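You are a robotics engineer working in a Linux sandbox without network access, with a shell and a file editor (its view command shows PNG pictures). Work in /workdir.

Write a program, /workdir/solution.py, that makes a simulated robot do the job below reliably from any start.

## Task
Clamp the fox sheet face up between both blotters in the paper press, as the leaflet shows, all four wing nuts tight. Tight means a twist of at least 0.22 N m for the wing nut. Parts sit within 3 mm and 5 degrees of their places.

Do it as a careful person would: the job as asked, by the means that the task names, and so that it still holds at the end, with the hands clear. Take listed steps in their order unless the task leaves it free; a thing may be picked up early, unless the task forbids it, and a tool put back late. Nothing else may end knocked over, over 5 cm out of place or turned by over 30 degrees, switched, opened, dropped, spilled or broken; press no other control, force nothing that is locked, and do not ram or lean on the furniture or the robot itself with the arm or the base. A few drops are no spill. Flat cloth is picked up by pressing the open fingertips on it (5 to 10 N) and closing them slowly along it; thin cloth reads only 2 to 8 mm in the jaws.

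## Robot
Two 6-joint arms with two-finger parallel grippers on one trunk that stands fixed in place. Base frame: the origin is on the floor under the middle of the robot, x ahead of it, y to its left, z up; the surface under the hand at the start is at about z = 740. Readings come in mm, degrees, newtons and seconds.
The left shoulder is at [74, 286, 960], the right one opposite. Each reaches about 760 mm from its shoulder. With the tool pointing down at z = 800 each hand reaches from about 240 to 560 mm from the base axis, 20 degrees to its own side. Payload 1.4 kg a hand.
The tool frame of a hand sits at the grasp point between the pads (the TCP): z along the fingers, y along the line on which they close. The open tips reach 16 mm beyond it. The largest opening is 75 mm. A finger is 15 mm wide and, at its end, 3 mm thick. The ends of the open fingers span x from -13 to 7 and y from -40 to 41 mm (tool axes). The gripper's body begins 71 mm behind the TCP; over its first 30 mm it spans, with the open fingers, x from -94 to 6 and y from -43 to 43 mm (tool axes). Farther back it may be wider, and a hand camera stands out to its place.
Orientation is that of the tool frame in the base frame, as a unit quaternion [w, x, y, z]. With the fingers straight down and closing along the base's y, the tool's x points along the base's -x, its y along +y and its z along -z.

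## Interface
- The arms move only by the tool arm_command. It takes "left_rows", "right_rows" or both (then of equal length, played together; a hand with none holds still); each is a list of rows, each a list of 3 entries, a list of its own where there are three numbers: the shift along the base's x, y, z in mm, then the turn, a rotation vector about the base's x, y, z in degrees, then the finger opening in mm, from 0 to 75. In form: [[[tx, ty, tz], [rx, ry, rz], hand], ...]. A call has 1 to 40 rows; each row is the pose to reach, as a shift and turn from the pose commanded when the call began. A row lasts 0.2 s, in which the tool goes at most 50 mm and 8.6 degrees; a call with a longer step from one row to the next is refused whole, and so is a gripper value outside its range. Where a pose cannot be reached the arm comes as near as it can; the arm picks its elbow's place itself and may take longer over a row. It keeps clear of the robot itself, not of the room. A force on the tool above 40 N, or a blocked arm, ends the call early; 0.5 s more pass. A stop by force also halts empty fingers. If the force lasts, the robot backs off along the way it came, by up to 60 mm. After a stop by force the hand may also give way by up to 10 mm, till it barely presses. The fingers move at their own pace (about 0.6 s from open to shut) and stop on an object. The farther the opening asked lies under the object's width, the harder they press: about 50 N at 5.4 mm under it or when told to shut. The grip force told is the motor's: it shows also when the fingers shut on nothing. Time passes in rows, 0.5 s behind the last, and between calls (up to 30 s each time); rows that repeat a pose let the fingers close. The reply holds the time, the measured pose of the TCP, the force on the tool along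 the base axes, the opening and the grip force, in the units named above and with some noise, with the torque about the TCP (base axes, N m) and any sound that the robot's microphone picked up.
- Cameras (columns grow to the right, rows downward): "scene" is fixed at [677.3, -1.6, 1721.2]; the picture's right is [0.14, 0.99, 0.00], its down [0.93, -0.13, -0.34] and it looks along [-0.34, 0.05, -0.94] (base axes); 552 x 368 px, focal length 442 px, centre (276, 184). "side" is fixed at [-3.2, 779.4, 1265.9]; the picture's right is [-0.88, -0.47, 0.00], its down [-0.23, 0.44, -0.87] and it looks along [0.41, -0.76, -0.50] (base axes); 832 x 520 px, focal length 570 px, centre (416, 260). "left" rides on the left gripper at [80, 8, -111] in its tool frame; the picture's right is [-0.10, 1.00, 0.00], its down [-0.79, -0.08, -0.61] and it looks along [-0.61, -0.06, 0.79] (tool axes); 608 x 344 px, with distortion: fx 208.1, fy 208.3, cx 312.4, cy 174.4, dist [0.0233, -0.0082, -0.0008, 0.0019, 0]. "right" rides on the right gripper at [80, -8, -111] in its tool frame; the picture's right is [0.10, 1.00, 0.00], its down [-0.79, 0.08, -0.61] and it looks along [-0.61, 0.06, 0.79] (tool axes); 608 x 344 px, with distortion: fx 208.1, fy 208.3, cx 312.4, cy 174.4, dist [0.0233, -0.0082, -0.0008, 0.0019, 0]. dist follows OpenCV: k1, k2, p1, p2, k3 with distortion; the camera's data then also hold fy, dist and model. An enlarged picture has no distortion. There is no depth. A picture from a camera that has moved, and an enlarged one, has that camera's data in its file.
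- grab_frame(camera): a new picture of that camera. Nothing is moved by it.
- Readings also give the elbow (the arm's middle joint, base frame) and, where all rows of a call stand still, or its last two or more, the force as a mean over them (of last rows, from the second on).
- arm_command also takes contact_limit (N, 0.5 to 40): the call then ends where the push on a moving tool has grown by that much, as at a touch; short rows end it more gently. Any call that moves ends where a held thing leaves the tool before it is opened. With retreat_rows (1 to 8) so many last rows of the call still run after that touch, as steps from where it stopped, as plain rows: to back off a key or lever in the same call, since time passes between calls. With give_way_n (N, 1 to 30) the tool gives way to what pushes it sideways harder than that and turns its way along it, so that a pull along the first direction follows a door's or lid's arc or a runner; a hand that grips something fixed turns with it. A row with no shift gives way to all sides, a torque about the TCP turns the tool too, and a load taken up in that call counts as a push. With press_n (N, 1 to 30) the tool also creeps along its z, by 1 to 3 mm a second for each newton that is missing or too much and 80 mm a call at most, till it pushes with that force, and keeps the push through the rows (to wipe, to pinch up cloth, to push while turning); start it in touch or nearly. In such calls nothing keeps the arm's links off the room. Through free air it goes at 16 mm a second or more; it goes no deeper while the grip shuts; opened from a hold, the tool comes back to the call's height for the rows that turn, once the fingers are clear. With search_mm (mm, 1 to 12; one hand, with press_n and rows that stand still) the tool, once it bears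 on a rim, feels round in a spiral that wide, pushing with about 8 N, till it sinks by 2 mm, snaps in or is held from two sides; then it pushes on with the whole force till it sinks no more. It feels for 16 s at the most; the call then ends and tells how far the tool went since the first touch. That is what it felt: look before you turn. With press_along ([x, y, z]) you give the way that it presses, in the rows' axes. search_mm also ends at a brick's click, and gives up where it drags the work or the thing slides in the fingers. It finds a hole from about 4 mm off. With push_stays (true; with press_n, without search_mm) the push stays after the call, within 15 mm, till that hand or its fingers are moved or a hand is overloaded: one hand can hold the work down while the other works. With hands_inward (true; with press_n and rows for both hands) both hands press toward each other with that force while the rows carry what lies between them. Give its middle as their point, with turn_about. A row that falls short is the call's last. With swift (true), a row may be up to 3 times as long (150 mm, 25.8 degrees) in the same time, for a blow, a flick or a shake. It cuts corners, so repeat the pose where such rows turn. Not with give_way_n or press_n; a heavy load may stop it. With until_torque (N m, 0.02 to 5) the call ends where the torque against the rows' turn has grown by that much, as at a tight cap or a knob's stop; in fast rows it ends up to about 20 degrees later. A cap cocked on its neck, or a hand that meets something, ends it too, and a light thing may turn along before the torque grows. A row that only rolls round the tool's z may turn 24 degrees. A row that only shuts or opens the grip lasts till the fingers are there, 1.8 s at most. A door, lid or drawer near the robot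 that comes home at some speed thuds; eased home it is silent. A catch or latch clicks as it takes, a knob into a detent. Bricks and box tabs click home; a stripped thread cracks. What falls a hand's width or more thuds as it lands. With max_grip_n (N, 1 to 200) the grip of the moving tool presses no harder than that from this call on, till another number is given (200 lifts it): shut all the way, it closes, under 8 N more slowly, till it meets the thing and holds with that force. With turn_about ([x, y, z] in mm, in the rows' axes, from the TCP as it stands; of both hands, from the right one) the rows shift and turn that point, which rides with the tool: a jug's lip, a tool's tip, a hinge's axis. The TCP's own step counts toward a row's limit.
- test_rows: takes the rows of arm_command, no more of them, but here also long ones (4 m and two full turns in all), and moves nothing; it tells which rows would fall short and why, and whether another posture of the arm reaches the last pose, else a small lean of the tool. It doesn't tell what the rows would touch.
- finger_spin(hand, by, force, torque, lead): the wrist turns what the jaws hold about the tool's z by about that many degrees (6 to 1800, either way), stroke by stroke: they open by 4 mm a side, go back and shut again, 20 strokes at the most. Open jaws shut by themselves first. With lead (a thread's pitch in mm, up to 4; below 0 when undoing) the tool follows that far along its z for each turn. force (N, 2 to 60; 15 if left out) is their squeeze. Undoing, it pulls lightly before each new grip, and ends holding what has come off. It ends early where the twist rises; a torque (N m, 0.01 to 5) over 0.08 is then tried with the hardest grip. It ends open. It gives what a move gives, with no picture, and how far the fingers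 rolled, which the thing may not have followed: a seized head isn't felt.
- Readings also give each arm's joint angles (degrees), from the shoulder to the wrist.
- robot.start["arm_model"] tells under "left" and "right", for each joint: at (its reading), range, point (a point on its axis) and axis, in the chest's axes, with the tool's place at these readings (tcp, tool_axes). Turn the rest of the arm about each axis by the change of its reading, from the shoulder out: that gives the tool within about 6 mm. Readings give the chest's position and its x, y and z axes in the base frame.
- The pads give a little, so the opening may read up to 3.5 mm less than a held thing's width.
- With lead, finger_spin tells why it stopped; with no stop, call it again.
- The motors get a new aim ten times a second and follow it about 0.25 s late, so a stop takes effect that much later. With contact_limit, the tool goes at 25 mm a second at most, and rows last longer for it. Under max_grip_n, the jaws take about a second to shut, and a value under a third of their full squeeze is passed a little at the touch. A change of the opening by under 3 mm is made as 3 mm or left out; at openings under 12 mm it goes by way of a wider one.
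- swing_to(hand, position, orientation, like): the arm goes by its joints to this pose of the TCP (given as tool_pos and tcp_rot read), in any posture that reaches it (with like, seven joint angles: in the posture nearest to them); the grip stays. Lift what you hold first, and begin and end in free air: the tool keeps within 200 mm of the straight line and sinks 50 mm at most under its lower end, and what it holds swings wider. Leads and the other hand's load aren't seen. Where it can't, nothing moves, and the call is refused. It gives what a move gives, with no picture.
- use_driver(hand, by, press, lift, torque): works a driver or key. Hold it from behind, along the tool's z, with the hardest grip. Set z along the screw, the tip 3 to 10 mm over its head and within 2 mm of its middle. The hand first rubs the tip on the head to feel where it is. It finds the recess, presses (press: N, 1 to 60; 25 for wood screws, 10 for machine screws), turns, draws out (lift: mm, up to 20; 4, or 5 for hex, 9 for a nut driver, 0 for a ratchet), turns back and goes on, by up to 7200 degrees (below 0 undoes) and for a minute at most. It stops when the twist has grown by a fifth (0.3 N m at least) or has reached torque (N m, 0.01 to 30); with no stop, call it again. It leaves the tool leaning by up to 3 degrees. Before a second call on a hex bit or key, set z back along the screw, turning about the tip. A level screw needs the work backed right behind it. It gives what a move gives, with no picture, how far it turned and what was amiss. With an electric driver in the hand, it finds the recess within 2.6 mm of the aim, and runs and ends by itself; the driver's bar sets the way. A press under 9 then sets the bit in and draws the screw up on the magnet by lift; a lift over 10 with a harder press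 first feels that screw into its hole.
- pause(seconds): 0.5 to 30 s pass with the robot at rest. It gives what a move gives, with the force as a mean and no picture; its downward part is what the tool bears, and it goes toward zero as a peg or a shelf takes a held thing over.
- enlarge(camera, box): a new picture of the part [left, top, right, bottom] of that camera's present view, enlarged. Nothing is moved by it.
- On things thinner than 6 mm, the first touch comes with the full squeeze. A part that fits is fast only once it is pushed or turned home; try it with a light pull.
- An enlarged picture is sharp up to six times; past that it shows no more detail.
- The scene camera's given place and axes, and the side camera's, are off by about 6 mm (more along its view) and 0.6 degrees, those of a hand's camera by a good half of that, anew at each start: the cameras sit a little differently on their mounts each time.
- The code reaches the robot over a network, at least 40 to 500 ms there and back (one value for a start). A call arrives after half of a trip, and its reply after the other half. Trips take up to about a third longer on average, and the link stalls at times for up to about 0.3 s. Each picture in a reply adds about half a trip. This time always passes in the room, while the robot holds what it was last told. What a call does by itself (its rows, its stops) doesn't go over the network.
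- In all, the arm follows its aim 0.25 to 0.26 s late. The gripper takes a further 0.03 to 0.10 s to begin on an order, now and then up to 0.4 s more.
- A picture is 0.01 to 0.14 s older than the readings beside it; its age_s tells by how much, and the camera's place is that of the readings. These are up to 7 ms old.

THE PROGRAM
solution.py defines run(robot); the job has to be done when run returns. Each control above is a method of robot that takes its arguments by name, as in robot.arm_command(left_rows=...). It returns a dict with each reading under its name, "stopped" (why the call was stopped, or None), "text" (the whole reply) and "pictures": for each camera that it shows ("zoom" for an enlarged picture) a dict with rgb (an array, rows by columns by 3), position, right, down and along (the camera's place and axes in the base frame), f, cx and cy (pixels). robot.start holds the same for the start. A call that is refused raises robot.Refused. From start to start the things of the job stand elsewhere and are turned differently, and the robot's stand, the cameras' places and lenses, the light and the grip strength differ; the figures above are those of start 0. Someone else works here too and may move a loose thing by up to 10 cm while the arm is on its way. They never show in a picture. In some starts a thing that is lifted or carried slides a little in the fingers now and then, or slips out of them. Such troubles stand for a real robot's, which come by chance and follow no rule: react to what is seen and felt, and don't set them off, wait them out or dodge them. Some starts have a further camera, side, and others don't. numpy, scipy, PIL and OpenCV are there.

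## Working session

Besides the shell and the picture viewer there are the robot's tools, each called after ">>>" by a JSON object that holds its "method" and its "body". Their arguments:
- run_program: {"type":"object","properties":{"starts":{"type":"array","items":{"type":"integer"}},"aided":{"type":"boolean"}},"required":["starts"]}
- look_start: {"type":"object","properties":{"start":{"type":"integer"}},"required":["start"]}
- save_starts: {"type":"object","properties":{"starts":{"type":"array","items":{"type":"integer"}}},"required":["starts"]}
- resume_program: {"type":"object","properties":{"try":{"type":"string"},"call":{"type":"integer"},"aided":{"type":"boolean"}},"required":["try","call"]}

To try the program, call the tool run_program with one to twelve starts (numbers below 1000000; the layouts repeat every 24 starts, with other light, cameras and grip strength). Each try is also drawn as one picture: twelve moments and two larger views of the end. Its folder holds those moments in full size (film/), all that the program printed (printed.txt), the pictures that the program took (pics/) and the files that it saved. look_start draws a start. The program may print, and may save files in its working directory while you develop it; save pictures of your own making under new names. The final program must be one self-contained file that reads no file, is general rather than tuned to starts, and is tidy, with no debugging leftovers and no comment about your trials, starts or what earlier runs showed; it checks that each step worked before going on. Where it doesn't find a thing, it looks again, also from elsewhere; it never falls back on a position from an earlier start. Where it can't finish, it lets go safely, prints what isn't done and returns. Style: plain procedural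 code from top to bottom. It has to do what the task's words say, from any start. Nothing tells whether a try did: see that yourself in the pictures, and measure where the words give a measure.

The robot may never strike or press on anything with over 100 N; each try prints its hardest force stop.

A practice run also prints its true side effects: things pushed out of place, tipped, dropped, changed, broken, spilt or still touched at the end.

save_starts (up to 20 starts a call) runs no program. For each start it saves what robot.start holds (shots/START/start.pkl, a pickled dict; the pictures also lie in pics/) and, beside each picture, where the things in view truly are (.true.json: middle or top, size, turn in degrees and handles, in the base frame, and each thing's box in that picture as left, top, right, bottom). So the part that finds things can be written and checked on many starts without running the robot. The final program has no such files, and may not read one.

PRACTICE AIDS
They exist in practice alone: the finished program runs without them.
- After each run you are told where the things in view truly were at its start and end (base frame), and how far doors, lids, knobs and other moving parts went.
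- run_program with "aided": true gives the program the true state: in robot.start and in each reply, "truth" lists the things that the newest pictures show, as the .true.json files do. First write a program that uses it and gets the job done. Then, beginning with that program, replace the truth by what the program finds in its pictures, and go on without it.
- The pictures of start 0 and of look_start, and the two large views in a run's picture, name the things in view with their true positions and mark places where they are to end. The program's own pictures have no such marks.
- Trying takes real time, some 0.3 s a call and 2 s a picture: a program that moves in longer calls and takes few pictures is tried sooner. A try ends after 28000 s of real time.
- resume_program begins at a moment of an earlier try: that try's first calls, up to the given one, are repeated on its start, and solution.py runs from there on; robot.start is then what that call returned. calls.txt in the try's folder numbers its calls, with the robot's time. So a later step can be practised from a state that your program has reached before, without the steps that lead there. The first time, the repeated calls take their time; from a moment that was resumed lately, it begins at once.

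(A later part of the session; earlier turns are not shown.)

```bash
cd /workdir && ls && cat src/a_geom.py src/b_arm.py
```

```text
ana1.py
ana2.py
build.py
cal1.pkl
cal1.py
cal2.py
col.py
exp1.py
fing.py
fing2.py
lib.py
meas.py
meas2.py
mm.py
mont.py
old
pics
runs
shots
solution.py
src
start0
tab.py
"""Loads the paper press: blotter, fox sheet, blotter, plate, washers, wing nuts.

Lengths are in mm and angles in degrees. A pose is a 4 x 4 matrix. The fixed camera finds
the parts; each arm is calibrated against the outline on the press base, and its hand
camera guides every grasp and every insertion.
"""
import itertools
from types import SimpleNamespace

import cv2
import numpy as np
from scipy.optimize import least_squares
from scipy.spatial.transform import Rotation

X, Y, Z = np.eye(3)
FLIP = np.diag([-1.0, 1.0, -1.0])

# Heights; the board's top is taken as the datum and the arms are calibrated to it.
TABLE_Z, BOARD_Z, BASE_Z = 740.0, 748.0, 770.5

# Half sizes and other dimensions of the parts.
BOARD = (160.0, 395.0)
PRESS = (118.0, 95.0)
OUTLINE = (85.7, 64.9)
STUDS = np.array([[98.0, 75, 0], [-98, 75, 0], [-98, -75, 0], [98, -75, 0]])
STUD_HEIGHT = 34.5
PLATE_THICK = 12.0
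HANDLE = (50.0, 10.0, 26.0)
BLOTTER = (83.0, 62.0, 1.0)
FOX = (74.0, 52.5, 0.4)
WASHER_R, WASHER_BORE, WASHER_H = 11.0, 4.4, 8.0

job = SimpleNamespace()


class Trouble(Exception):
    """A step did not work."""


# ---------------------------------------------------------------- geometry

def rot(axis, degrees):
    return cv2.Rodrigues(np.radians(degrees) * np.asarray(axis, float))[0]


def turn_of(R):
    return Rotation.from_matrix(R).as_rotvec(degrees=True)


def unit(v):
    v = np.asarray(v, float)
    return v / (np.linalg.norm(v, axis=-1, keepdims=True) + 1e-12)


def pose(R, p):
    T = np.eye(4)
    T[:3, :3], T[:3, 3] = R, p
    return T


def flat(x, y, z, yaw=0.0):
    return pose(rot(Z, yaw), [x, y, z])


def inv(T):
    return pose(T[:3, :3].T, -T[:3, :3].T @ T[:3, 3])


def apply(T, P):
    return np.asarray(P, float) @ T[:3, :3].T + T[:3, 3]


def shifted(T, d):
    return pose(T[:3, :3], T[:3, 3] + d)


def twisted(T, d):
    """T shifted by d[:3] and turned about its own origin by the rotation vector d[3:]."""
    return pose(rot(d[3:], 1) @ T[:3, :3], T[:3, 3] + d[:3])


def turned(T, point, axis, degrees):
    R = rot(axis, degrees)
    return pose(R @ T[:3, :3], point + R @ (T[:3, 3] - point))


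def between(A, B):
    """The twist that takes pose A to pose B."""
    return np.r_[B[:3, 3] - A[:3, 3], turn_of(B[:3, :3] @ A[:3, :3].T)]


def heading(v):
    return np.degrees(np.arctan2(v[1], v[0]))


def wrap(degrees, period=360):
    return (degrees + period / 2) % period - period / 2


def tilt_of(T):
    return np.degrees(np.arccos(np.clip(T[2, 2], -1, 1)))


def levelled(T, z):
    return flat(T[0, 3], T[1, 3], z, heading(T[:3, 0]))


def pointing_down(yaw=0.0, lean=0.0):
    """Fingers down, the camera behind them as seen along yaw, the tips leaning ahead."""
    return rot(Z, yaw) @ rot(Y, -lean) @ FLIP


def ramp(x, low, high):
    return np.clip((x - low) / (high - low), 0, 1)


def box_distance(T, half, P):
    d = np.abs(apply(inv(T), P)) - half
    return np.linalg.norm(np.maximum(d, 0), axis=-1) + np.minimum(d.max(-1), 0)


def box_points(half, step):
    axes = [np.linspace(-h, h, int(2 * h / step) + 2) if h > 1.5 else [0.0] for h in half]
    return np.array(list(itertools.product(*axes)))


# ---------------------------------------------------------------- arm model

JOINT_RANGE = np.array([[-148, 148], [-88, 118], [-88, 85], [-178, -2], [-88, 88], [-118, 118.0]])
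UPPER_ARM, FOREARM, WRIST, HAND = 264.0, np.array([245.0, 0, 60]), 74.0, np.array([44.0, 0, 166.3])
FRICTION_BAND = np.array([0.25, 0.8, 0.75, 0.45, 0.42, 0.45])
GEAR_PLAY = 0.15
# Spread of the arm's errors: joint zeros, sag, place of the arm, mount of its camera.
ERROR_SPREAD = np.array([1, 1, 2, 3, 3, 2, 0.01, 0.1, 0.3, 0.5, 0.4, 0.01,
                         15, 15, 15, 4, 4, 4, 0.4, 0.4, 0.4])


def chain(arm, q):
    """Points on the joint axes, the axes and the tool pose for joint angles q."""
    R1 = rot(Z, q[0])
    R2, R3, R4 = (R1 @ rot(Y, pitch) for pitch in np.cumsum(q[1:4]))
    R5 = R4 @ rot(X, q[4])
    R6 = R5 @ rot(Z, q[5]) @ FLIP
    steps = [arm.root, R1 @ [20, 0, 0], R2[:, 2] * UPPER_ARM, R3 @ FOREARM, -R4[:, 2] * WRIST, 0 * Z]
    points = np.cumsum(steps, axis=0)
    axes = np.array([Z, R1[:, 1], R1[:, 1], R1[:, 1], R4[:, 0], R5[:, 2]])
    return points, axes, pose(R6, points[5] + R6 @ HAND)


def forward(arm, q):
    return chain(arm, q)[2]


def inverse(arm, T):
    """Joint angles for a tool pose, and how many mm the arm is short of full stretch."""
    wrist = T[:3, 3] - T[:3, :3] @ HAND - arm.root
    pan = heading(wrist)
    M = rot(Z, -pan) @ T[:3, :3] @ FLIP
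    pitch, side, roll = np.degrees([np.arctan2(M[0, 2], M[2, 2]), np.arcsin(np.clip(-M[1, 2], -1, 1)),
                                    np.arctan2(M[1, 0], M[1, 1])])
    v = rot(Z, -pan) @ wrist - [20, 0, 0] + rot(Y, pitch)[:, 2] * WRIST
    span, fore = np.hypot(v[0], v[2]), np.linalg.norm(FOREARM)
    bend = np.arccos(np.clip((span ** 2 - UPPER_ARM ** 2 - fore ** 2) / (2 * UPPER_ARM * fore), -1, 1))
    lift = np.degrees(np.arctan2(v[0], v[2]) - np.arctan2(fore * np.sin(bend), UPPER_ARM + fore * np.cos(bend)))
    elbow = np.degrees(bend - np.arctan2(FOREARM[0], FOREARM[2]))
    return np.array([pan, lift, elbow, pitch - lift - elbow, side, roll]), UPPER_ARM + fore - span


def gravity_torques(arm, q):
    points, axes, T = chain(arm, q)
    masses = [(1, 1.4, points[1:3].mean(0)), (2, 1.0, points[2:4].mean(0)), (4, 0.9, points[4]),
              (5, 0.7, points[4] + 85 * T[:3, 2])]
    torques = np.zeros(6)
    for joint, kg, centre in masses:
        torques[:joint + 1] += (np.cross(centre - points, -0.00981 * kg * Z) * axes).sum(1)[:joint + 1]
    return torques - [0, 7, 4, 0, 0, 0]


def joint_errors(arm, q):
    return arm.errors[:6] + arm.errors[6:12] * gravity_torques(arm, q)


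def true_pose(arm, q, play=0.0):
    return shifted(forward(arm, q + joint_errors(arm, q) + play * np.eye(6)[0]), arm.errors[12:15])


def joints_for(arm, T):
    """Joint readings that truly put the tool at T, and the room left to the arm's limits."""
    q, spare = inverse(arm, shifted(T, -arm.errors[12:15]))
    q = q - joint_errors(arm, q - arm.errors[:6])
    room = np.minimum(q - JOINT_RANGE[:, 0], JOINT_RANGE[:, 1] - q).min() - 1.5
    return q, min(room, spare - 3, (q[2] + 64) / 2)


def tool_pose(arm):
    return true_pose(arm, arm.q, arm.play)


def camera_mount(arm):
    return twisted(arm.mount, arm.errors[15:])


def read_pose(reading, name):
    w, x, y, z = reading[name + "_tcp_rot"]
    return pose(Rotation.from_quat([x, y, z, w]).as_matrix(), reading[name + "_tool_pos"])


def make_arm(name):
    start = job.robot.start
    first_axis = start["arm_model"][name]["point"][0]
    T = read_pose(start, name)
    arm = SimpleNamespace(name=name, side=1 if name == "left" else -1, command=T, errors=np.zeros(21),
                          root=np.add(start["chest position"], [first_axis[0], first_axis[1], 0]),
                          mount=inv(T) @ camera_pose(start["pictures"][name]), play=0.0,
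                          opening=start[name + "_finger_gap"], load=None, band=FRICTION_BAND.copy())
    arm.q = inverse(arm, T)[0]
    return arm


def note(reply):
    """Takes over the readings of a reply."""
    for arm in job.arms:
        if arm.name + "_tool_pos" in reply:
            q = inverse(arm, read_pose(reply, arm.name))[0]
            arm.play = np.clip(arm.play - (q[0] - arm.q[0]), -GEAR_PLAY, GEAR_PLAY)
            arm.q = q
            arm.gap = reply[arm.name + "_finger_gap"]
            arm.force = np.array(reply.get(arm.name + "_mean force", reply[arm.name + "_wrist_force"]))
            arm.torque = np.array(reply[arm.name + "_wrist_torque"])
    return reply


# ---------------------------------------------------------------- clearance

def hand_balls(opening):
    """Balls (x, y, z, radius) that fill the hand, in tool axes."""
    finger = [(4, 1.5, 14, 2), (-3, 1.5, 14, 2), (3, 2.5, 5, 3), (-11, 2.5, 4, 3), (2, 3.5, -6, 4),
              (-19, 3.5, -6, 4), (0, 6, -20, 6), (-16, 6, -20, 6), (-32, 5, -20, 6), (-4, 10, -38, 10),
              (-26, 10, -38, 10), (-48, 9, -40, 9), (-6, 16, -57, 12), (-34, 16, -57, 12),
              (-62, 16, -57, 12), (-86, 16, -57, 11)]
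    balls = [(x, s * (y + opening / 2), z, r) for x, y, z, r in finger for s in (1, -1)]
    balls += [(x, y, -78, 12) for x in (-5, -32, -60, -86) for y in (-32, 0, 32)]
    balls += [(-44, 0, z, 31) for z in (-105, -135)] + [(-44, 0, -170, 40), (-84, 0, -100, 16)]
    balls += [(x, 0, -124, 10) for x in (10, 35, 60)] + [(87, 0, -121, 20)]
    return np.array(balls, float)


def tool_balls(T, opening, load=None):
    balls = hand_balls(opening)
    if load is not None:
        balls = np.vstack([balls, load])
    return np.c_[apply(T, balls[:, :3]), balls[:, 3]]


def arm_balls(arm, q, opening, load=None):
    points, axes, T = chain(arm, q + arm.errors[:6])
    links = [points[2] + f * (points[3] - points[2]) for f in (0, 0.25, 0.5, 0.75, 1)]
    links += [points[4] + 45 * axes[4], points[1:3].mean(0)]
    balls = np.vstack([np.c_[links, np.full(len(links), 42.0)], tool_balls(T, opening, load)])
    return balls + np.r_[arm.errors[12:15], 0]


def clearance(balls, skip=()):
    """The least distance from the balls to the things of the room."""
    least = np.inf
    for name, (T, half) in obstacles().items():
        if not name.startswith(tuple(skip)):
            least = min(least, (box_distance(T, half, balls[..., :3]) - balls[..., 3]).min())
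    return least


def arms_apart(arm, balls):
    other = job.arms[arm is job.arms[0]]
    theirs = arm_balls(other, other.q, other.opening, other.load)[::2]
    ours = balls.reshape(-1, 4)[::3]
    return (np.linalg.norm(ours[:, None, :3] - theirs[:, :3], axis=2) - ours[:, 3:] - theirs[:, 3]).min()


def posture_ok(arm, T, opening, margin, skip=(), load=None):
    q, room = joints_for(arm, T)
    return room > 0 and clearance(arm_balls(arm, q, opening, load), skip) > margin


def leg_clear(arm, qa, qb, margin):
    """Whether the joints can go straight from qa to qb; less room is asked close to the ends."""
    steps = int(np.abs((qb - qa) * [1.5, 1.5, 1, 1, 1, 0.6]).max() / 3) + 2
    balls = np.array([arm_balls(arm, qa + f * (qb - qa), arm.opening, arm.load) for f in np.linspace(0, 1, steps)])
    need = min(margin, clearance(balls[0]) - 1, clearance(balls[-1]) - 1)
    return clearance(balls) >= need and arms_apart(arm, balls) > 25


def plan(arm, goal, margin=22):
    """Joint waypoints from the present posture to the goal that keep clear of the room."""
    def raised(q, height, back):
        T = true_pose(arm, q)
        inward = unit((arm.root - T[:3, 3]) * [1, 1, 0])
        high = joints_for(arm, shifted(T, height * Z + back * inward))[0]
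        return np.clip(high, JOINT_RANGE[:, 0] + [4, 4, 26, 4, 4, 4], JOINT_RANGE[:, 1] - 4)

    lifts = [(0, 0), (35, 0), (80, 10), (140, 30), (210, 60)]
    pairs = sorted(itertools.product(lifts, lifts), key=lambda p: p[0][0] + p[1][0])
    routes = [[raised(arm.q, *a)] * (a[0] > 0) + [raised(goal, *b)] * (b[0] > 0) for a, b in pairs]
    for a, b in pairs:
        first, last = raised(arm.q, *a), raised(goal, *b)
        for folded in ([5, -5, -85], [-10, 0, -75]):
            middle = (first + last) / 2
            middle[1:4] = folded
            routes.append([first, middle, last])
    known = {}
    for route in routes:
        points = [arm.q] + route + [goal]
        for qa, qb in zip(points, points[1:]):
            key = (qa.tobytes(), qb.tobytes())
            if key not in known:
                known[key] = leg_clear(arm, qa, qb, margin)
            if not known[key]:
                break
        else:
            return points[1:]
    if margin > 8:
        return plan(arm, goal, margin / 2)
    raise Trouble("no clear way for the %s arm" % arm.name)


# ---------------------------------------------------------------- motion

def send(arm, commands, opening=None, **options):
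    """Plays commanded tool poses as rows and returns the last reply."""
    if opening is not None:
        arm.opening = float(np.clip(opening, 0, 75))
    for first in range(0, len(commands), 40):
        part = commands[first:first + 40]
        steps = [between(arm.command, T) for T in part]
        rows = [[d[:3].tolist(), d[3:].tolist(), arm.opening] for d in steps]
        reply = note(job.robot.arm_command(**{arm.name + "_rows": rows}, **options))
        arm.command = part[-1]
        if reply["stopped"]:
            arm.command = forward(arm, arm.q)
            break
    return reply


def joint_rows(arm, waypoints, speed):
    """Commanded poses along joint waypoints at up to speed mm a row, eased at both ends."""
    points = [inverse(arm, arm.command)[0]] + list(waypoints)
    fine = [points[0]]
    for qa, qb in zip(points, points[1:]):
        count = int(np.abs(qb - qa).max() / 2) + 1
        fine += [qa + (qb - qa) * (i + 1) / count for i in range(count)]
    poses = [forward(arm, q) for q in fine]
    steps = np.array([between(A, B) for A, B in zip(poses, poses[1:])])
    cost = np.maximum(np.linalg.norm(steps[:, :3], axis=1) / speed,
                      np.linalg.norm(steps[:, 3:], axis=1) / min(8.0, speed / 3))
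    along = np.r_[0, np.cumsum(cost + 1e-9)]
    count = int(along[-1]) + 1
    pace = np.r_[0.5, np.ones(count - 1), 0.5] if count > 2 else np.ones(count)
    marks = np.cumsum(pace) / pace.sum() * along[-1]
    return [forward(arm, np.array([np.interp(m, along, joint) for joint in np.transpose(fine)])) for m in marks]


def against_friction(arm, goal, start):
    """The joint command that ends at the goal readings although the joints drag."""
    push = np.clip((goal - start) / 0.12, -1, 1)
    return np.clip(goal + 0.85 * arm.band * push, JOINT_RANGE[:, 0] + 0.3, JOINT_RANGE[:, 1] - 0.3)


def goal_joints(arm, T):
    q, room = joints_for(arm, T)
    if room < -1.4:
        raise Trouble("out of the %s arm's reach" % arm.name)
    q[0] -= np.clip(arm.play - 3 * (q[0] - arm.play - arm.q[0]), -GEAR_PLAY, GEAR_PLAY)
    return q


def checked(reply):
    if reply["stopped"]:
        raise Trouble("the arm was stopped: " + reply["stopped"])
    return reply


def travel(arm, T, opening=None, speed=46):
    """Goes to a pose in free air by a clear way."""
    if opening is not None and abs(opening - arm.opening) > 2:
        arm.opening = opening
    route = plan(arm, goal_joints(arm, T))
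    route[-1] = against_friction(arm, route[-1], ([arm.q] + route)[-2])
    return checked(send(arm, joint_rows(arm, route, speed)))


def glide_route(arm, poses):
    """Joint commands that take the tool along straight lines through the poses."""
    route, here, q = [], tool_pose(arm), arm.q
    for T in poses:
        d = between(here, T)
        count = int(max(np.linalg.norm(d[:3]) / 8, np.linalg.norm(d[3:]) / 4)) + 1
        for i in range(count):
            goal = goal_joints(arm, twisted(here, d * (i + 1) / count))
            route.append(against_friction(arm, goal, q))
            q = goal
        here = T
    return route


def glide(arm, *poses, opening=None, speed=20, **options):
    return send(arm, joint_rows(arm, glide_route(arm, poses), speed), opening, **options)


def settle(arm, T, within=0.5, tries=4):
    """Corrects the command until the readings put the tool at T."""
    for _ in range(tries):
        off = between(tool_pose(arm), T)
        if np.linalg.norm(off[:3]) < within and np.linalg.norm(off[3:]) < within:
            return
        goal, command = goal_joints(arm, T), inverse(arm, arm.command)[0]
        miss, lead = goal - arm.q, command - arm.q
        dragging = (miss * lead > 0) & (np.abs(lead) > 0.6 * arm.band)
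        command = np.where(dragging, command + miss, against_friction(arm, goal, arm.q))
        checked(send(arm, joint_rows(arm, [command], 20)))


def fingers(arm, opening, force=200):
    """Opens or shuts the fingers and returns the gap."""
    send(arm, [arm.command], opening, max_grip_n=force)
    return arm.gap


def park(arm):
    """Folds the arm away to its own side, out of the fixed camera's view of the board."""
    goal = np.array([85 * arm.side, -5, 5, -20, 0, 0.0])
    if np.abs(goal - arm.q).max() > 5:
        checked(send(arm, joint_rows(arm, plan(arm, goal), 46)))
```

```bash
cd /workdir && cat src/c_vis.py src/e_cal.py
```

```text
# ---------------------------------------------------------------- pictures

def camera_pose(picture):
    axes = np.c_[picture["right"], picture["down"], picture["along"]]
    return pose(Rotation.from_matrix(axes).as_matrix(), picture["position"])


def make_view(picture, T):
    return SimpleNamespace(image=picture["rgb"].astype("f4"), T=T, f=picture["f"],
                           centre=np.array([picture["cx"], picture["cy"]]))


def project(view, P):
    Q = (np.asarray(P, float) - view.T[:3, 3]) @ view.T[:3, :3]
    return Q[..., :2] / np.maximum(Q[..., 2:], 1) * view.f + view.centre


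def back_project(view, pixels, z):
    """Where the rays through the pixels meet the level z."""
    xy = (np.asarray(pixels, float) - view.centre) / view.f
    rays = np.concatenate([xy, np.ones_like(xy[..., :1])], -1) @ view.T[:3, :3].T
    return view.T[:3, 3] + rays * (z - view.T[2, 3]) / rays[..., 2:]


def sample(image, pixels):
    grid = (pixels.reshape(len(pixels), -1, 2) - 0.5).astype("f4")
    values = cv2.remap(image, grid, None, cv2.INTER_LINEAR, borderMode=cv2.BORDER_REPLICATE)
    return values.reshape(pixels.shape[:-1] + image.shape[2:])


def enlarged(camera, T, points, pad):
    """An enlarged picture, from a camera at pose T, that holds the points and pad mm round them."""
    whole = make_view(job.robot.start["pictures"][camera], T)
    size = np.array(whole.image.shape[1::-1], float)
    points = np.reshape(points, (-1, 3))
    pixels = project(whole, points)
    border = pad * whole.f / max(60, apply(inv(T), points)[:, 2].mean())
    low, high = np.clip(pixels.min(0) - border, 0, size), np.clip(pixels.max(0) + border, 0, size)
    half = size / 2 * np.clip(((high - low) / size).max(), 1 / 6, 0.97)
    middle = np.clip((low + high) / 2, half, size - half)
    box = [int(round(v)) for v in np.r_[middle - half, middle + half]]
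    return make_view(job.robot.enlarge(camera=camera, box=box)["pictures"]["zoom"], T)


def scene_view(points, pad):
    return enlarged("scene", job.scene_pose, points, pad)


def hand_view(arm, points, pad):
    return enlarged(arm.name, tool_pose(arm) @ camera_mount(arm), points, pad)


# ---------------------------------------------------------------- colours

def tints(colour):
    """Logarithms of red over green, blue over green, and green."""
    logs = np.log(colour + 4)
    return logs[..., 0] - logs[..., 1], logs[..., 2] - logs[..., 1], logs[..., 1]


def woody(colour):
    red, blue, _ = tints(colour)
    return ramp(red - blue, 0.10, 0.22) * ramp(red, 0.0, 0.06)


def brassy(colour):
    red, blue, _ = tints(colour)
    return ramp(-blue, 0.12, 0.35) * ramp(-blue - 1.5 * red, -0.05, 0.12)


def bluish(colour):
    red, blue, _ = tints(colour)
    return ramp(blue - red, 0.2, 0.32) * ramp(blue, 0.04, 0.1)


def contrast(a, b):
    return np.abs(a - b).sum(-1) / (a + b + 20).sum(-1)


# An edge rule rates the colours just inside, on and just outside a supposed edge.

def dark_line(inside, on, outside):
    sides = np.minimum(inside[..., 1], outside[..., 1])
    return np.clip((sides - on[..., 1]) / (sides + 10), 0, 1) * np.maximum(woody(inside), woody(outside))


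def any_edge(inside, on, outside):
    return contrast(inside, outside)


def dark_inside(inside, on, outside):
    return np.maximum((outside - inside).sum(-1), 0) / (inside + outside + 20).sum(-1)


def wood_inside(inside, on, outside):
    return contrast(inside, outside) * woody(inside)


def wood_outside(inside, on, outside):
    return contrast(inside, outside) * woody(outside)


def brass_inside(inside, on, outside):
    return contrast(inside, outside) * np.maximum(brassy(inside) - 0.7 * brassy(outside), 0)


# ---------------------------------------------------------------- fitting shapes to edges

def corners(half, z=0.0):
    a, b = half[:2]
    return np.array([[a, b, z], [-a, b, z], [-a, -b, z], [a, -b, z]], float)


def along_sides(points, count, closed=True):
    """Points on the sides of a polygon and the directions of these sides."""
    starts, ends = (points, np.roll(points, -1, 0)) if closed else (points[:-1], points[1:])
    share = ((np.arange(count) + 0.5) / count)[:, None]
    P = starts[:, None] + (ends - starts)[:, None] * share
    return P.reshape(-1, 3), np.repeat(unit(ends - starts), count, 0)


def circle(centre, radius, count):
    angles = np.arange(count) * 2 * np.pi / count
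    outward = np.c_[np.cos(angles), np.sin(angles), 0 * angles]
    return centre + radius * outward, np.cross(Z, outward)


def find_edges(view, T, P, D, rule, span):
    """Seeks edges across the projected points P, which run anticlockwise along D as seen."""
    pixels = project(view, apply(T, P))
    tangent = unit(project(view, apply(T, P + 0.1 * D)) - pixels)
    normal = np.c_[-tangent[:, 1], tangent[:, 0]]
    inside = ((pixels > 3) & (pixels < np.array(view.image.shape[1::-1]) - 3)).all(1)
    steps = np.arange(-int(2 * span) - 5, int(2 * span) + 6) / 2
    spots = (pixels[:, None, None] + steps[:, None, None] * normal[:, None, None]
             + np.array([[-1.5], [0], [1.5]]) * tangent[:, None, None])
    profile = sample(view.image, spots).mean(2)
    score, steps = rule(profile[:, :-8], profile[:, 4:-4], profile[:, 8:]), steps[4:-4]
    peaks = score[:, 1:-1] * (score[:, 1:-1] >= np.maximum(score[:, :-2], score[:, 2:]))
    best, each = np.argmax(peaks * (1 - 0.6 * (steps[1:-1] / span) ** 2), 1), np.arange(len(P))
    a, b, c = (score[each, best + i] for i in range(3))
    offset = steps[best + 1] + 0.25 * np.clip((a - c) / (a - 2 * b + c - 1e-9), -1, 1)
    return pixels + offset[:, None] * normal, normal, ramp(peaks[each, best], 0.025, 0.1) * inside


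def fit(views, T, shape, spread, spans, prior=None):
    """Moves the pose T until the shape's edges lie on those in the views.

    shape(eye) lists the edges (points, directions, rule) as seen from a point in the shape's
    own axes; spread tells how far the pose may leave the prior. Returns the pose and the
    share of the edge points that were found.
    """
    prior, stiffness = T if prior is None else prior, 1 / np.square(spread)
    for span in spans:
        seen = [(view, P) + find_edges(view, T, P, D, rule, span) for view in views
                for P, D, rule in shape(apply(inv(T), view.T[:3, 3])) if len(P)]
        if not seen:
            return T, 0.0
        strength = np.concatenate([edge[4] for edge in seen])

        def misses(U):
            return np.concatenate([((project(view, apply(U, P)) - at) * normal).sum(1)
                                   for view, P, at, normal, _ in seen])

        for step in range(6):
            miss = misses(T)
            J = np.array([misses(twisted(T, 0.01 * e)) - miss for e in np.eye(6)]).T / 0.01
            scale = max(0.8, 0.7 * span * 0.6 ** step)
            weight = strength / (1 + (miss / scale) ** 2) ** 2 / max(1, scale) ** 2
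            T = twisted(T, -np.linalg.solve(J.T @ (J * weight[:, None]) + np.diag(stiffness),
                                            J.T @ (weight * miss) + between(prior, T) * stiffness))
    job.last_fit = seen, strength * (np.abs(misses(T)) < 1.5)  # DEV
    return T, float(np.mean(strength * (np.abs(misses(T)) < 1.5)))


def best_overlap(view, likeness, guesses, inner, outer, reach):
    """The guess, moved across the picture, with most likeness at its inner and least at its outer points."""
    step = max(1, int(reach / 18))
    grid = np.arange(-reach, reach + 1, step)
    shifts = np.stack(np.meshgrid(grid, grid), -1).reshape(-1, 1, 2)
    likeness = cv2.GaussianBlur(likeness.astype("f4"), (0, 0), 0.7 * step)
    best = (-np.inf, None, None)
    for T in guesses:
        score = (sample(likeness, project(view, apply(T, inner)) + shifts).mean(1)
                 - sample(likeness, project(view, apply(T, outer)) + shifts).mean(1))
        if score.max() > best[0]:
            best = (score.max(), T, shifts[score.argmax(), 0])
    score, T, shift = best
    return shifted(T, view.T[:3, :2] @ shift * apply(inv(view.T), T[:3, 3])[2] / view.f), score


def base_shape(eye):
    return [along_sides(corners(OUTLINE), 30) + (dark_line,)]


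def finger_shape(eye):
    """The outlines of the fully open fingers as the hand's camera sees them."""
    rim = np.array([[5, 17.8, -35], [5.5, 7.45, -11.4], [5.5, 2.55, 15.5], [5.5, 0, 15.5],
                    [-5.8, -0.2, 16], [-30, 0.5, -11]]) + 37.5 * Y
    P, D = along_sides(rim, 7, closed=False)
    return [(P, D, dark_inside), (P * [1, -1, 1], D * [-1, 1, -1], dark_inside)]


def locate_base(view, guess, reach):
    likeness = woody(view.image) * ramp(tints(view.image)[2], 3.5, 4.2)
    towards = view.T[:3, 3] - guess[:3, 3]
    guesses = [twisted(guess, np.r_[towards * k, 0, 0, a]) for a in (-6, -3, 0, 3, 6) for k in (-0.04, 0, 0.04)]
    inner, outer = (along_sides(corners(np.add(PRESS, grow), z), 15)[0] for grow, z in ((-5, 0), (6, -5)))
    T = best_overlap(view, likeness, guesses, inner, outer, reach)[0]
    return fit([view], T, base_shape, [30, 30, 30, 5, 5, 5], [20, 12, 8, 4, 2, 2])


# ---------------------------------------------------------------- calibration

def calibration_poses(arm):
    """A few widely different postures from which the hand's camera sees the press base."""
    options = []
    for yaw, lean, sway, distance in itertools.product(range(-150, 151, 25), (-15, 5, 25), (-30, -15, 0, 15, 30),
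                                                       (240, 310)):
        R = rot(X, sway) @ pointing_down(yaw, lean)
        sight = R @ [-0.45, 0, 0.89]
        T = pose(R, job.base[:3, 3] - distance * sight - R @ arm.mount[:3, 3])
        q, room = joints_for(arm, T)
        if sight[2] < -0.62 and room > 4 and clearance(arm_balls(arm, q, 75)) > 45:
            options.append((q, T))
    if len(options) < 5:
        raise Trouble("the %s hand cannot look at the press base" % arm.name)
    scale = np.array([1, 1, 1, 1.5, 1.5, 0.6])
    chosen = [min(options, key=lambda o: o[0][5])]
    while len(chosen) < 5:
        chosen.append(max(options, key=lambda o: min(np.linalg.norm((o[0] - c[0]) * scale) for c in chosen)))
    return [T for q, T in sorted(chosen, key=lambda o: o[0][5])]


def solve_errors(arm, sightings, mounts):
    """Fits the arm's errors to where its camera truly was, and to where that sees the fingertips."""
    tips = np.median([apply(inv(M), [0, 0, 10]) for M in mounts], axis=0) if mounts else None

    def misses(errors):
        arm.errors = errors
        mount = camera_mount(arm)
        terms = [between(true_pose(arm, q, play), camera @ inv(mount)) / ([0.8] * 3 + [0.15] * 3)
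                 for q, play, camera in sightings]
        if mounts:
            terms.append((apply(mount, tips) - [0, 0, 10]) / 0.05)
        return np.concatenate(terms + [errors / ERROR_SPREAD])

    result = least_squares(misses, arm.errors, x_scale=ERROR_SPREAD, loss="soft_l1", f_scale=3, ftol=1e-4)
    arm.errors = result.x
    log("cal", arm.name, len(sightings), len(mounts), result.x, "rms", np.sqrt(np.mean(result.fun ** 2)))  # DEV


def calibrate(arm):
    sightings, mounts = [], []
    fingertips = [[6, 45, 16], [6, -45, 16], [6, 55, -30], [6, -55, -30]]
    for T in calibration_poses(arm):
        travel(arm, T, 75)
        note(job.robot.pause(seconds=0.5))
        view = hand_view(arm, np.vstack([apply(job.base, corners(PRESS)), apply(tool_pose(arm), fingertips)]), 15)
        seen, found = locate_base(view, job.base, 80)
        show("cal", view, found)  # DEV
        if found > 0.5:
            sightings.append((arm.q, arm.play, job.base @ inv(seen) @ view.T))
        view.T = arm.mount
        seen, found = fit([view], np.eye(4), finger_shape, [6, 6, 6, 0.3, 0.3, 0.3], [16, 10, 6, 3, 2])
        log("tips", between(np.eye(4), seen), found)  # DEV
        if found > 0.7:
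            mounts.append(inv(seen) @ arm.mount)
        if len(sightings) == 1:
            solve_errors(arm, sightings, mounts)
    if len(sightings) < 3 or not mounts:
        raise Trouble("the %s hand's camera could not be calibrated" % arm.name)
    solve_errors(arm, sightings, mounts)
```

```bash
cd /workdir && cat src/dev.py exp1.py build.py mm.py tab.py; nproc; free -g
```

```text
# development aids
import pickle, time, os
np.set_printoptions(precision=2, suppress=True, linewidth=200)
_n = [0]
def log(*a):
    with open('log.txt', 'a') as f:
        print('[%.0f #%d]' % (getattr(job, 'now', 0), getattr(job, 'calls', 0)), *[('%.2f' % x if isinstance(x, (float, np.floating)) else x) for x in a], file=f)
def overlay(view):
    im = np.ascontiguousarray(view.image[:, :, ::-1].astype('u1')); i = 0
    seen, good = getattr(job, 'last_fit', ([], []))
    for v, P, uv, n, w in seen:
        g = good[i:i + len(P)]; i += len(P)
        if v is not view: continue
        for p, gg, ww in zip(uv, g, w):
            if abs(p).max() < 5000: cv2.circle(im, (int(p[0]), int(p[1])), 1, (0, 255, 0) if gg > .3 else (0, 0, 255) if ww > .3 else (255, 0, 0), -1)
    return im
def show(name, view, *a, **extra):
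    _n[0] += 1
    os.makedirs('dbg', exist_ok=True)
    f = 'dbg/%03d_%s' % (_n[0], name)
    cv2.imwrite(f + '.jpg', overlay(view), [1, 88])
    pickle.dump(dict(rgb=view.image.astype('u1'), T=view.T, f=view.f, centre=view.centre, tools=[tool_pose(x) for x in job.arms], gaps=[x.gap for x in job.arms], **extra), open(f + '.pkl', 'wb'))
    log(f[4:], *a)
def load_view(f):
    d = pickle.load(open(f, 'rb'))
    return SimpleNamespace(image=d['rgb'].astype('f4'), **d)
class Spy:
    def __init__(s, r): s.r = r; s.start = r.start; s.Refused = r.Refused; job.calls = 0; job.truth = r.start.get('truth')
    def __getattr__(s, k):
        def call(**kw):
            job.calls += 1
            r = getattr(s.r, k)(**kw)
            job.now = r.get('time_s', getattr(job, 'now', 0))
            if r.get('truth'): job.truth = r['truth']
            odd = [l for l in r['text'].split('\n') if not l.startswith(('time_s', 'left_', 'right_', 'chest', 'left joints', 'right joints', 'taken')) and 'times; it has' not in l]
            if odd: log('   >>', k, ' | '.join(odd)[:400])
            return r
        return call
def snapshot(name):
    d = {k: v for k, v in vars(job).items() if k not in ('robot', 'last_fit')}
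    pickle.dump((d, job.robot.start), open('state_%s.pkl' % name, 'wb')); log('snapshot', name)
def restore(robot, f):
    d, start = pickle.load(open(f, 'rb'))
    vars(job).update(d); calls = job.calls
    now = robot.start
    job.robot = Spy(robot); job.robot.start = start; job.calls = calls
    note(now)
def truth(name):
    return [t for t in job.truth if t['name'] == name]
def shot(name, cam, P, pad):
    if cam == 'side': v = enlarged('side', camera_pose(job.robot.start['pictures']['side']), P, pad)
    elif cam == 'scene': v = scene_view(P, pad)
    else: v = hand_view(cam, P, pad)
    show(name, v); return v
def obstacles():
    return job.obs
def aided_setup(robot):
    job.robot=Spy(robot)
    job.arms=[make_arm('left'),make_arm('right')];note(robot.start)
    job.scene_pose=camera_pose(robot.start['pictures']['scene'])
    b=truth('press base')[0];job.base=flat(*b['centre'][:2],BASE_Z,b['yaw']+90)
    f=truth('fox sheet')[0]['centre']
    job.obs={'table':(flat(700,0,700),np.array([450,900,48.])),'base':(shifted(job.base,8*Z),np.array([118,95,27.])),
      'sheets':(flat(f[0],f[1]-50,815),np.array([85,70,62.])),
      'leaflet':(pose(rot(Y,30),[f[0]+235,f[1]+260,870]),np.array([8,230,160.]))}
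    for a in job.arms: park(a)
    v=scene_view(apply(job.base,corners(PRESS)),30)
    T,q=locate_base(v,job.base,40);show('base',v,between(job.base,T),q)
    job.scene_pose=job.base@inv(T)@job.scene_pose
def run(robot):
    aided_setup(robot);L,R=job.arms
    for a in (R,L):
        calibrate(a)
        if a is R: park(a)
    snapshot('cal')
    nut=np.array([376,-60,758.])
    for yaw,lean in ((-20,0),(-20,35),(-60,20),(-110,10),(-110,25),(30,10)):
        Rm=pointing_down(yaw,lean);T=pose(Rm,nut-Rm@[10,0,50])
        if not posture_ok(L,T,75,5): log('skip',yaw,lean);continue
        travel(L,T);log('travel',between(tool_pose(L),T))
        for i in range(3): settle(L,T,.2,1);log('   ',between(tool_pose(L),T))
        shot('nut',L,nut,25)
    # contact test on the base
    T=pose(pointing_down(-20),[450,100,BASE_Z+16+35]);job.obs.pop('base')
    travel(L,shifted(T,40*Z),0);glide(L,T);settle(L,T)
    v=hand_view(L,apply(job.base,corners(PRESS)),10);B,q=fit([v],job.base,base_shape,[30,30,30,5,5,5],[8,4,2,2]);show('base',v,between(job.base,B),q)
    r=glide(L,shifted(T,-45*Z),speed=5,contact_limit=4);log('touch',tool_pose(L)[:3,3],L.force,r['stopped'])
    note(job.robot.pause(seconds=.5));log('touch',tool_pose(L)[:3,3],L.force)
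    for i in range(6):
        send(L,[shifted(L.command,-3*Z)]*3);log('push',tool_pose(L)[:3,3],L.force,between(forward(L,L.q),L.command))
    v=hand_view(L,apply(job.base,corners(PRESS)),10);B,q=fit([v],job.base,base_shape,[30,30,30,5,5,5],[8,4,2,2]);show('base',v,between(job.base,B),q,'tip over base',apply(inv(B)@tool_pose(L),[0,0,16]))
    send(L,[shifted(L.command,40*Z)]);q=inverse(L,L.command)[0]
    send(L,[forward(L,q+a*1.2*np.array([1,1,-1,1,1,1])) for a in (1,-.8,.6,-.45,.3,-.15,0)]);log('cmd offset',between(L.command,forward(L,L.q)))
    # drag the base by a near stud
    S=apply(job.base,STUDS[1]+[0,0,25]);T=pose(pointing_down(0),S-[0,0,-8])
    travel(L,shifted(T,50*Z),30);glide(L,T);settle(L,T);log('stud gap',fingers(L,0))
    for i in range(12):
        send(L,[shifted(L.command,[-4*k,0,0]) for k in (1,2,2,2)]);log('drag',tool_pose(L)[:3,3],L.force,between(forward(L,L.q),L.command))
    L.command=L.command.copy();fingers(L,40);send(L,[shifted(L.command,[0,0,30*k]) for k in (1,2,3)])
    shot('end','scene',job.base[:3,3],200)
import sys,glob,re
# usage: build.py [final | experiment file]
mode=sys.argv[1] if len(sys.argv)>1 else 'dev'
parts=sorted(glob.glob('/workdir/src/[a-z]_*.py'))
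s=''.join(open(p).read() for p in parts)
if mode=='final':
    s=''.join(l for l in s.splitlines(True) if not l.rstrip().endswith('# DEV')).rstrip()+'\n'
else:
    s+=open('/workdir/src/dev.py').read()
    open('/workdir/lib.py','w').write(s)
    if mode!='dev': s+=open(mode).read()
open('/workdir/solution.py','w').write(s)
compile(s,'solution.py','exec')
import sys,cv2,numpy as np
# usage: mm.py ncols scale files...
nc=int(sys.argv[1]); sc=float(sys.argv[2])
ims=[]
for f in sys.argv[3:]:
    im=cv2.imread(f)
    if im is None: print('missing',f); continue
    if sc!=1: im=cv2.resize(im,None,fx=sc,fy=sc,interpolation=cv2.INTER_AREA if sc<1 else cv2.INTER_CUBIC)
    cv2.putText(im,f.split('/')[-1][:-4],(3,14),0,0.45,(0,255,255),1); ims.append(im)
H=max(i.shape[0] for i in ims);W=max(i.shape[1] for i in ims)
ims=[cv2.copyMakeBorder(i,0,H-i.shape[0],0,W-i.shape[1],0) for i in ims]
while len(ims)%nc: ims.append(ims[0]*0)
cv2.imwrite('/workdir/pics/m.png',np.vstack([np.hstack(ims[i:i+nc]) for i in range(0,len(ims),nc)]))
import json,pickle,sys
for s in range(int(sys.argv[1]),int(sys.argv[2])):
    T={}
    for c in ['scene','side','left','right']:
        try: t=json.load(open(f'shots/{s}/pics/000_{c}.true.json'))['things']
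        except: continue
        for x in t: T[(x['name'],tuple(x['centre']))]=x
    st=pickle.load(open(f'shots/{s}/start.pkl','rb'))
    o=f'{s} {len(st["pictures"])}'
    last=''
    for k,x in sorted(T.items()):
        if x['name'] in('blotter','folded shirt','press drawing board','sheet holder'): continue
        n={'fox sheet':'F','press base':'B','press plate':'P','spacer washer':'W','wing nut':'N'}.get(x['name'],x['name'])
        if n!=last: o+=' | '+n
        last=n
        c=x['centre']
        o+=f" {c[0]:.0f},{c[1]:.0f}"+(f"@{x['yaw']:.0f}" if n in 'BP' or x['tilt']==90 else '')+(f"/t{x['tilt']}" if x['tilt'] and n!='F' else '')
    print(o)
2
               total        used        free      shared  buff/cache   available
Mem:               3           0           3           0           0           3
Swap:              0           0           0
```

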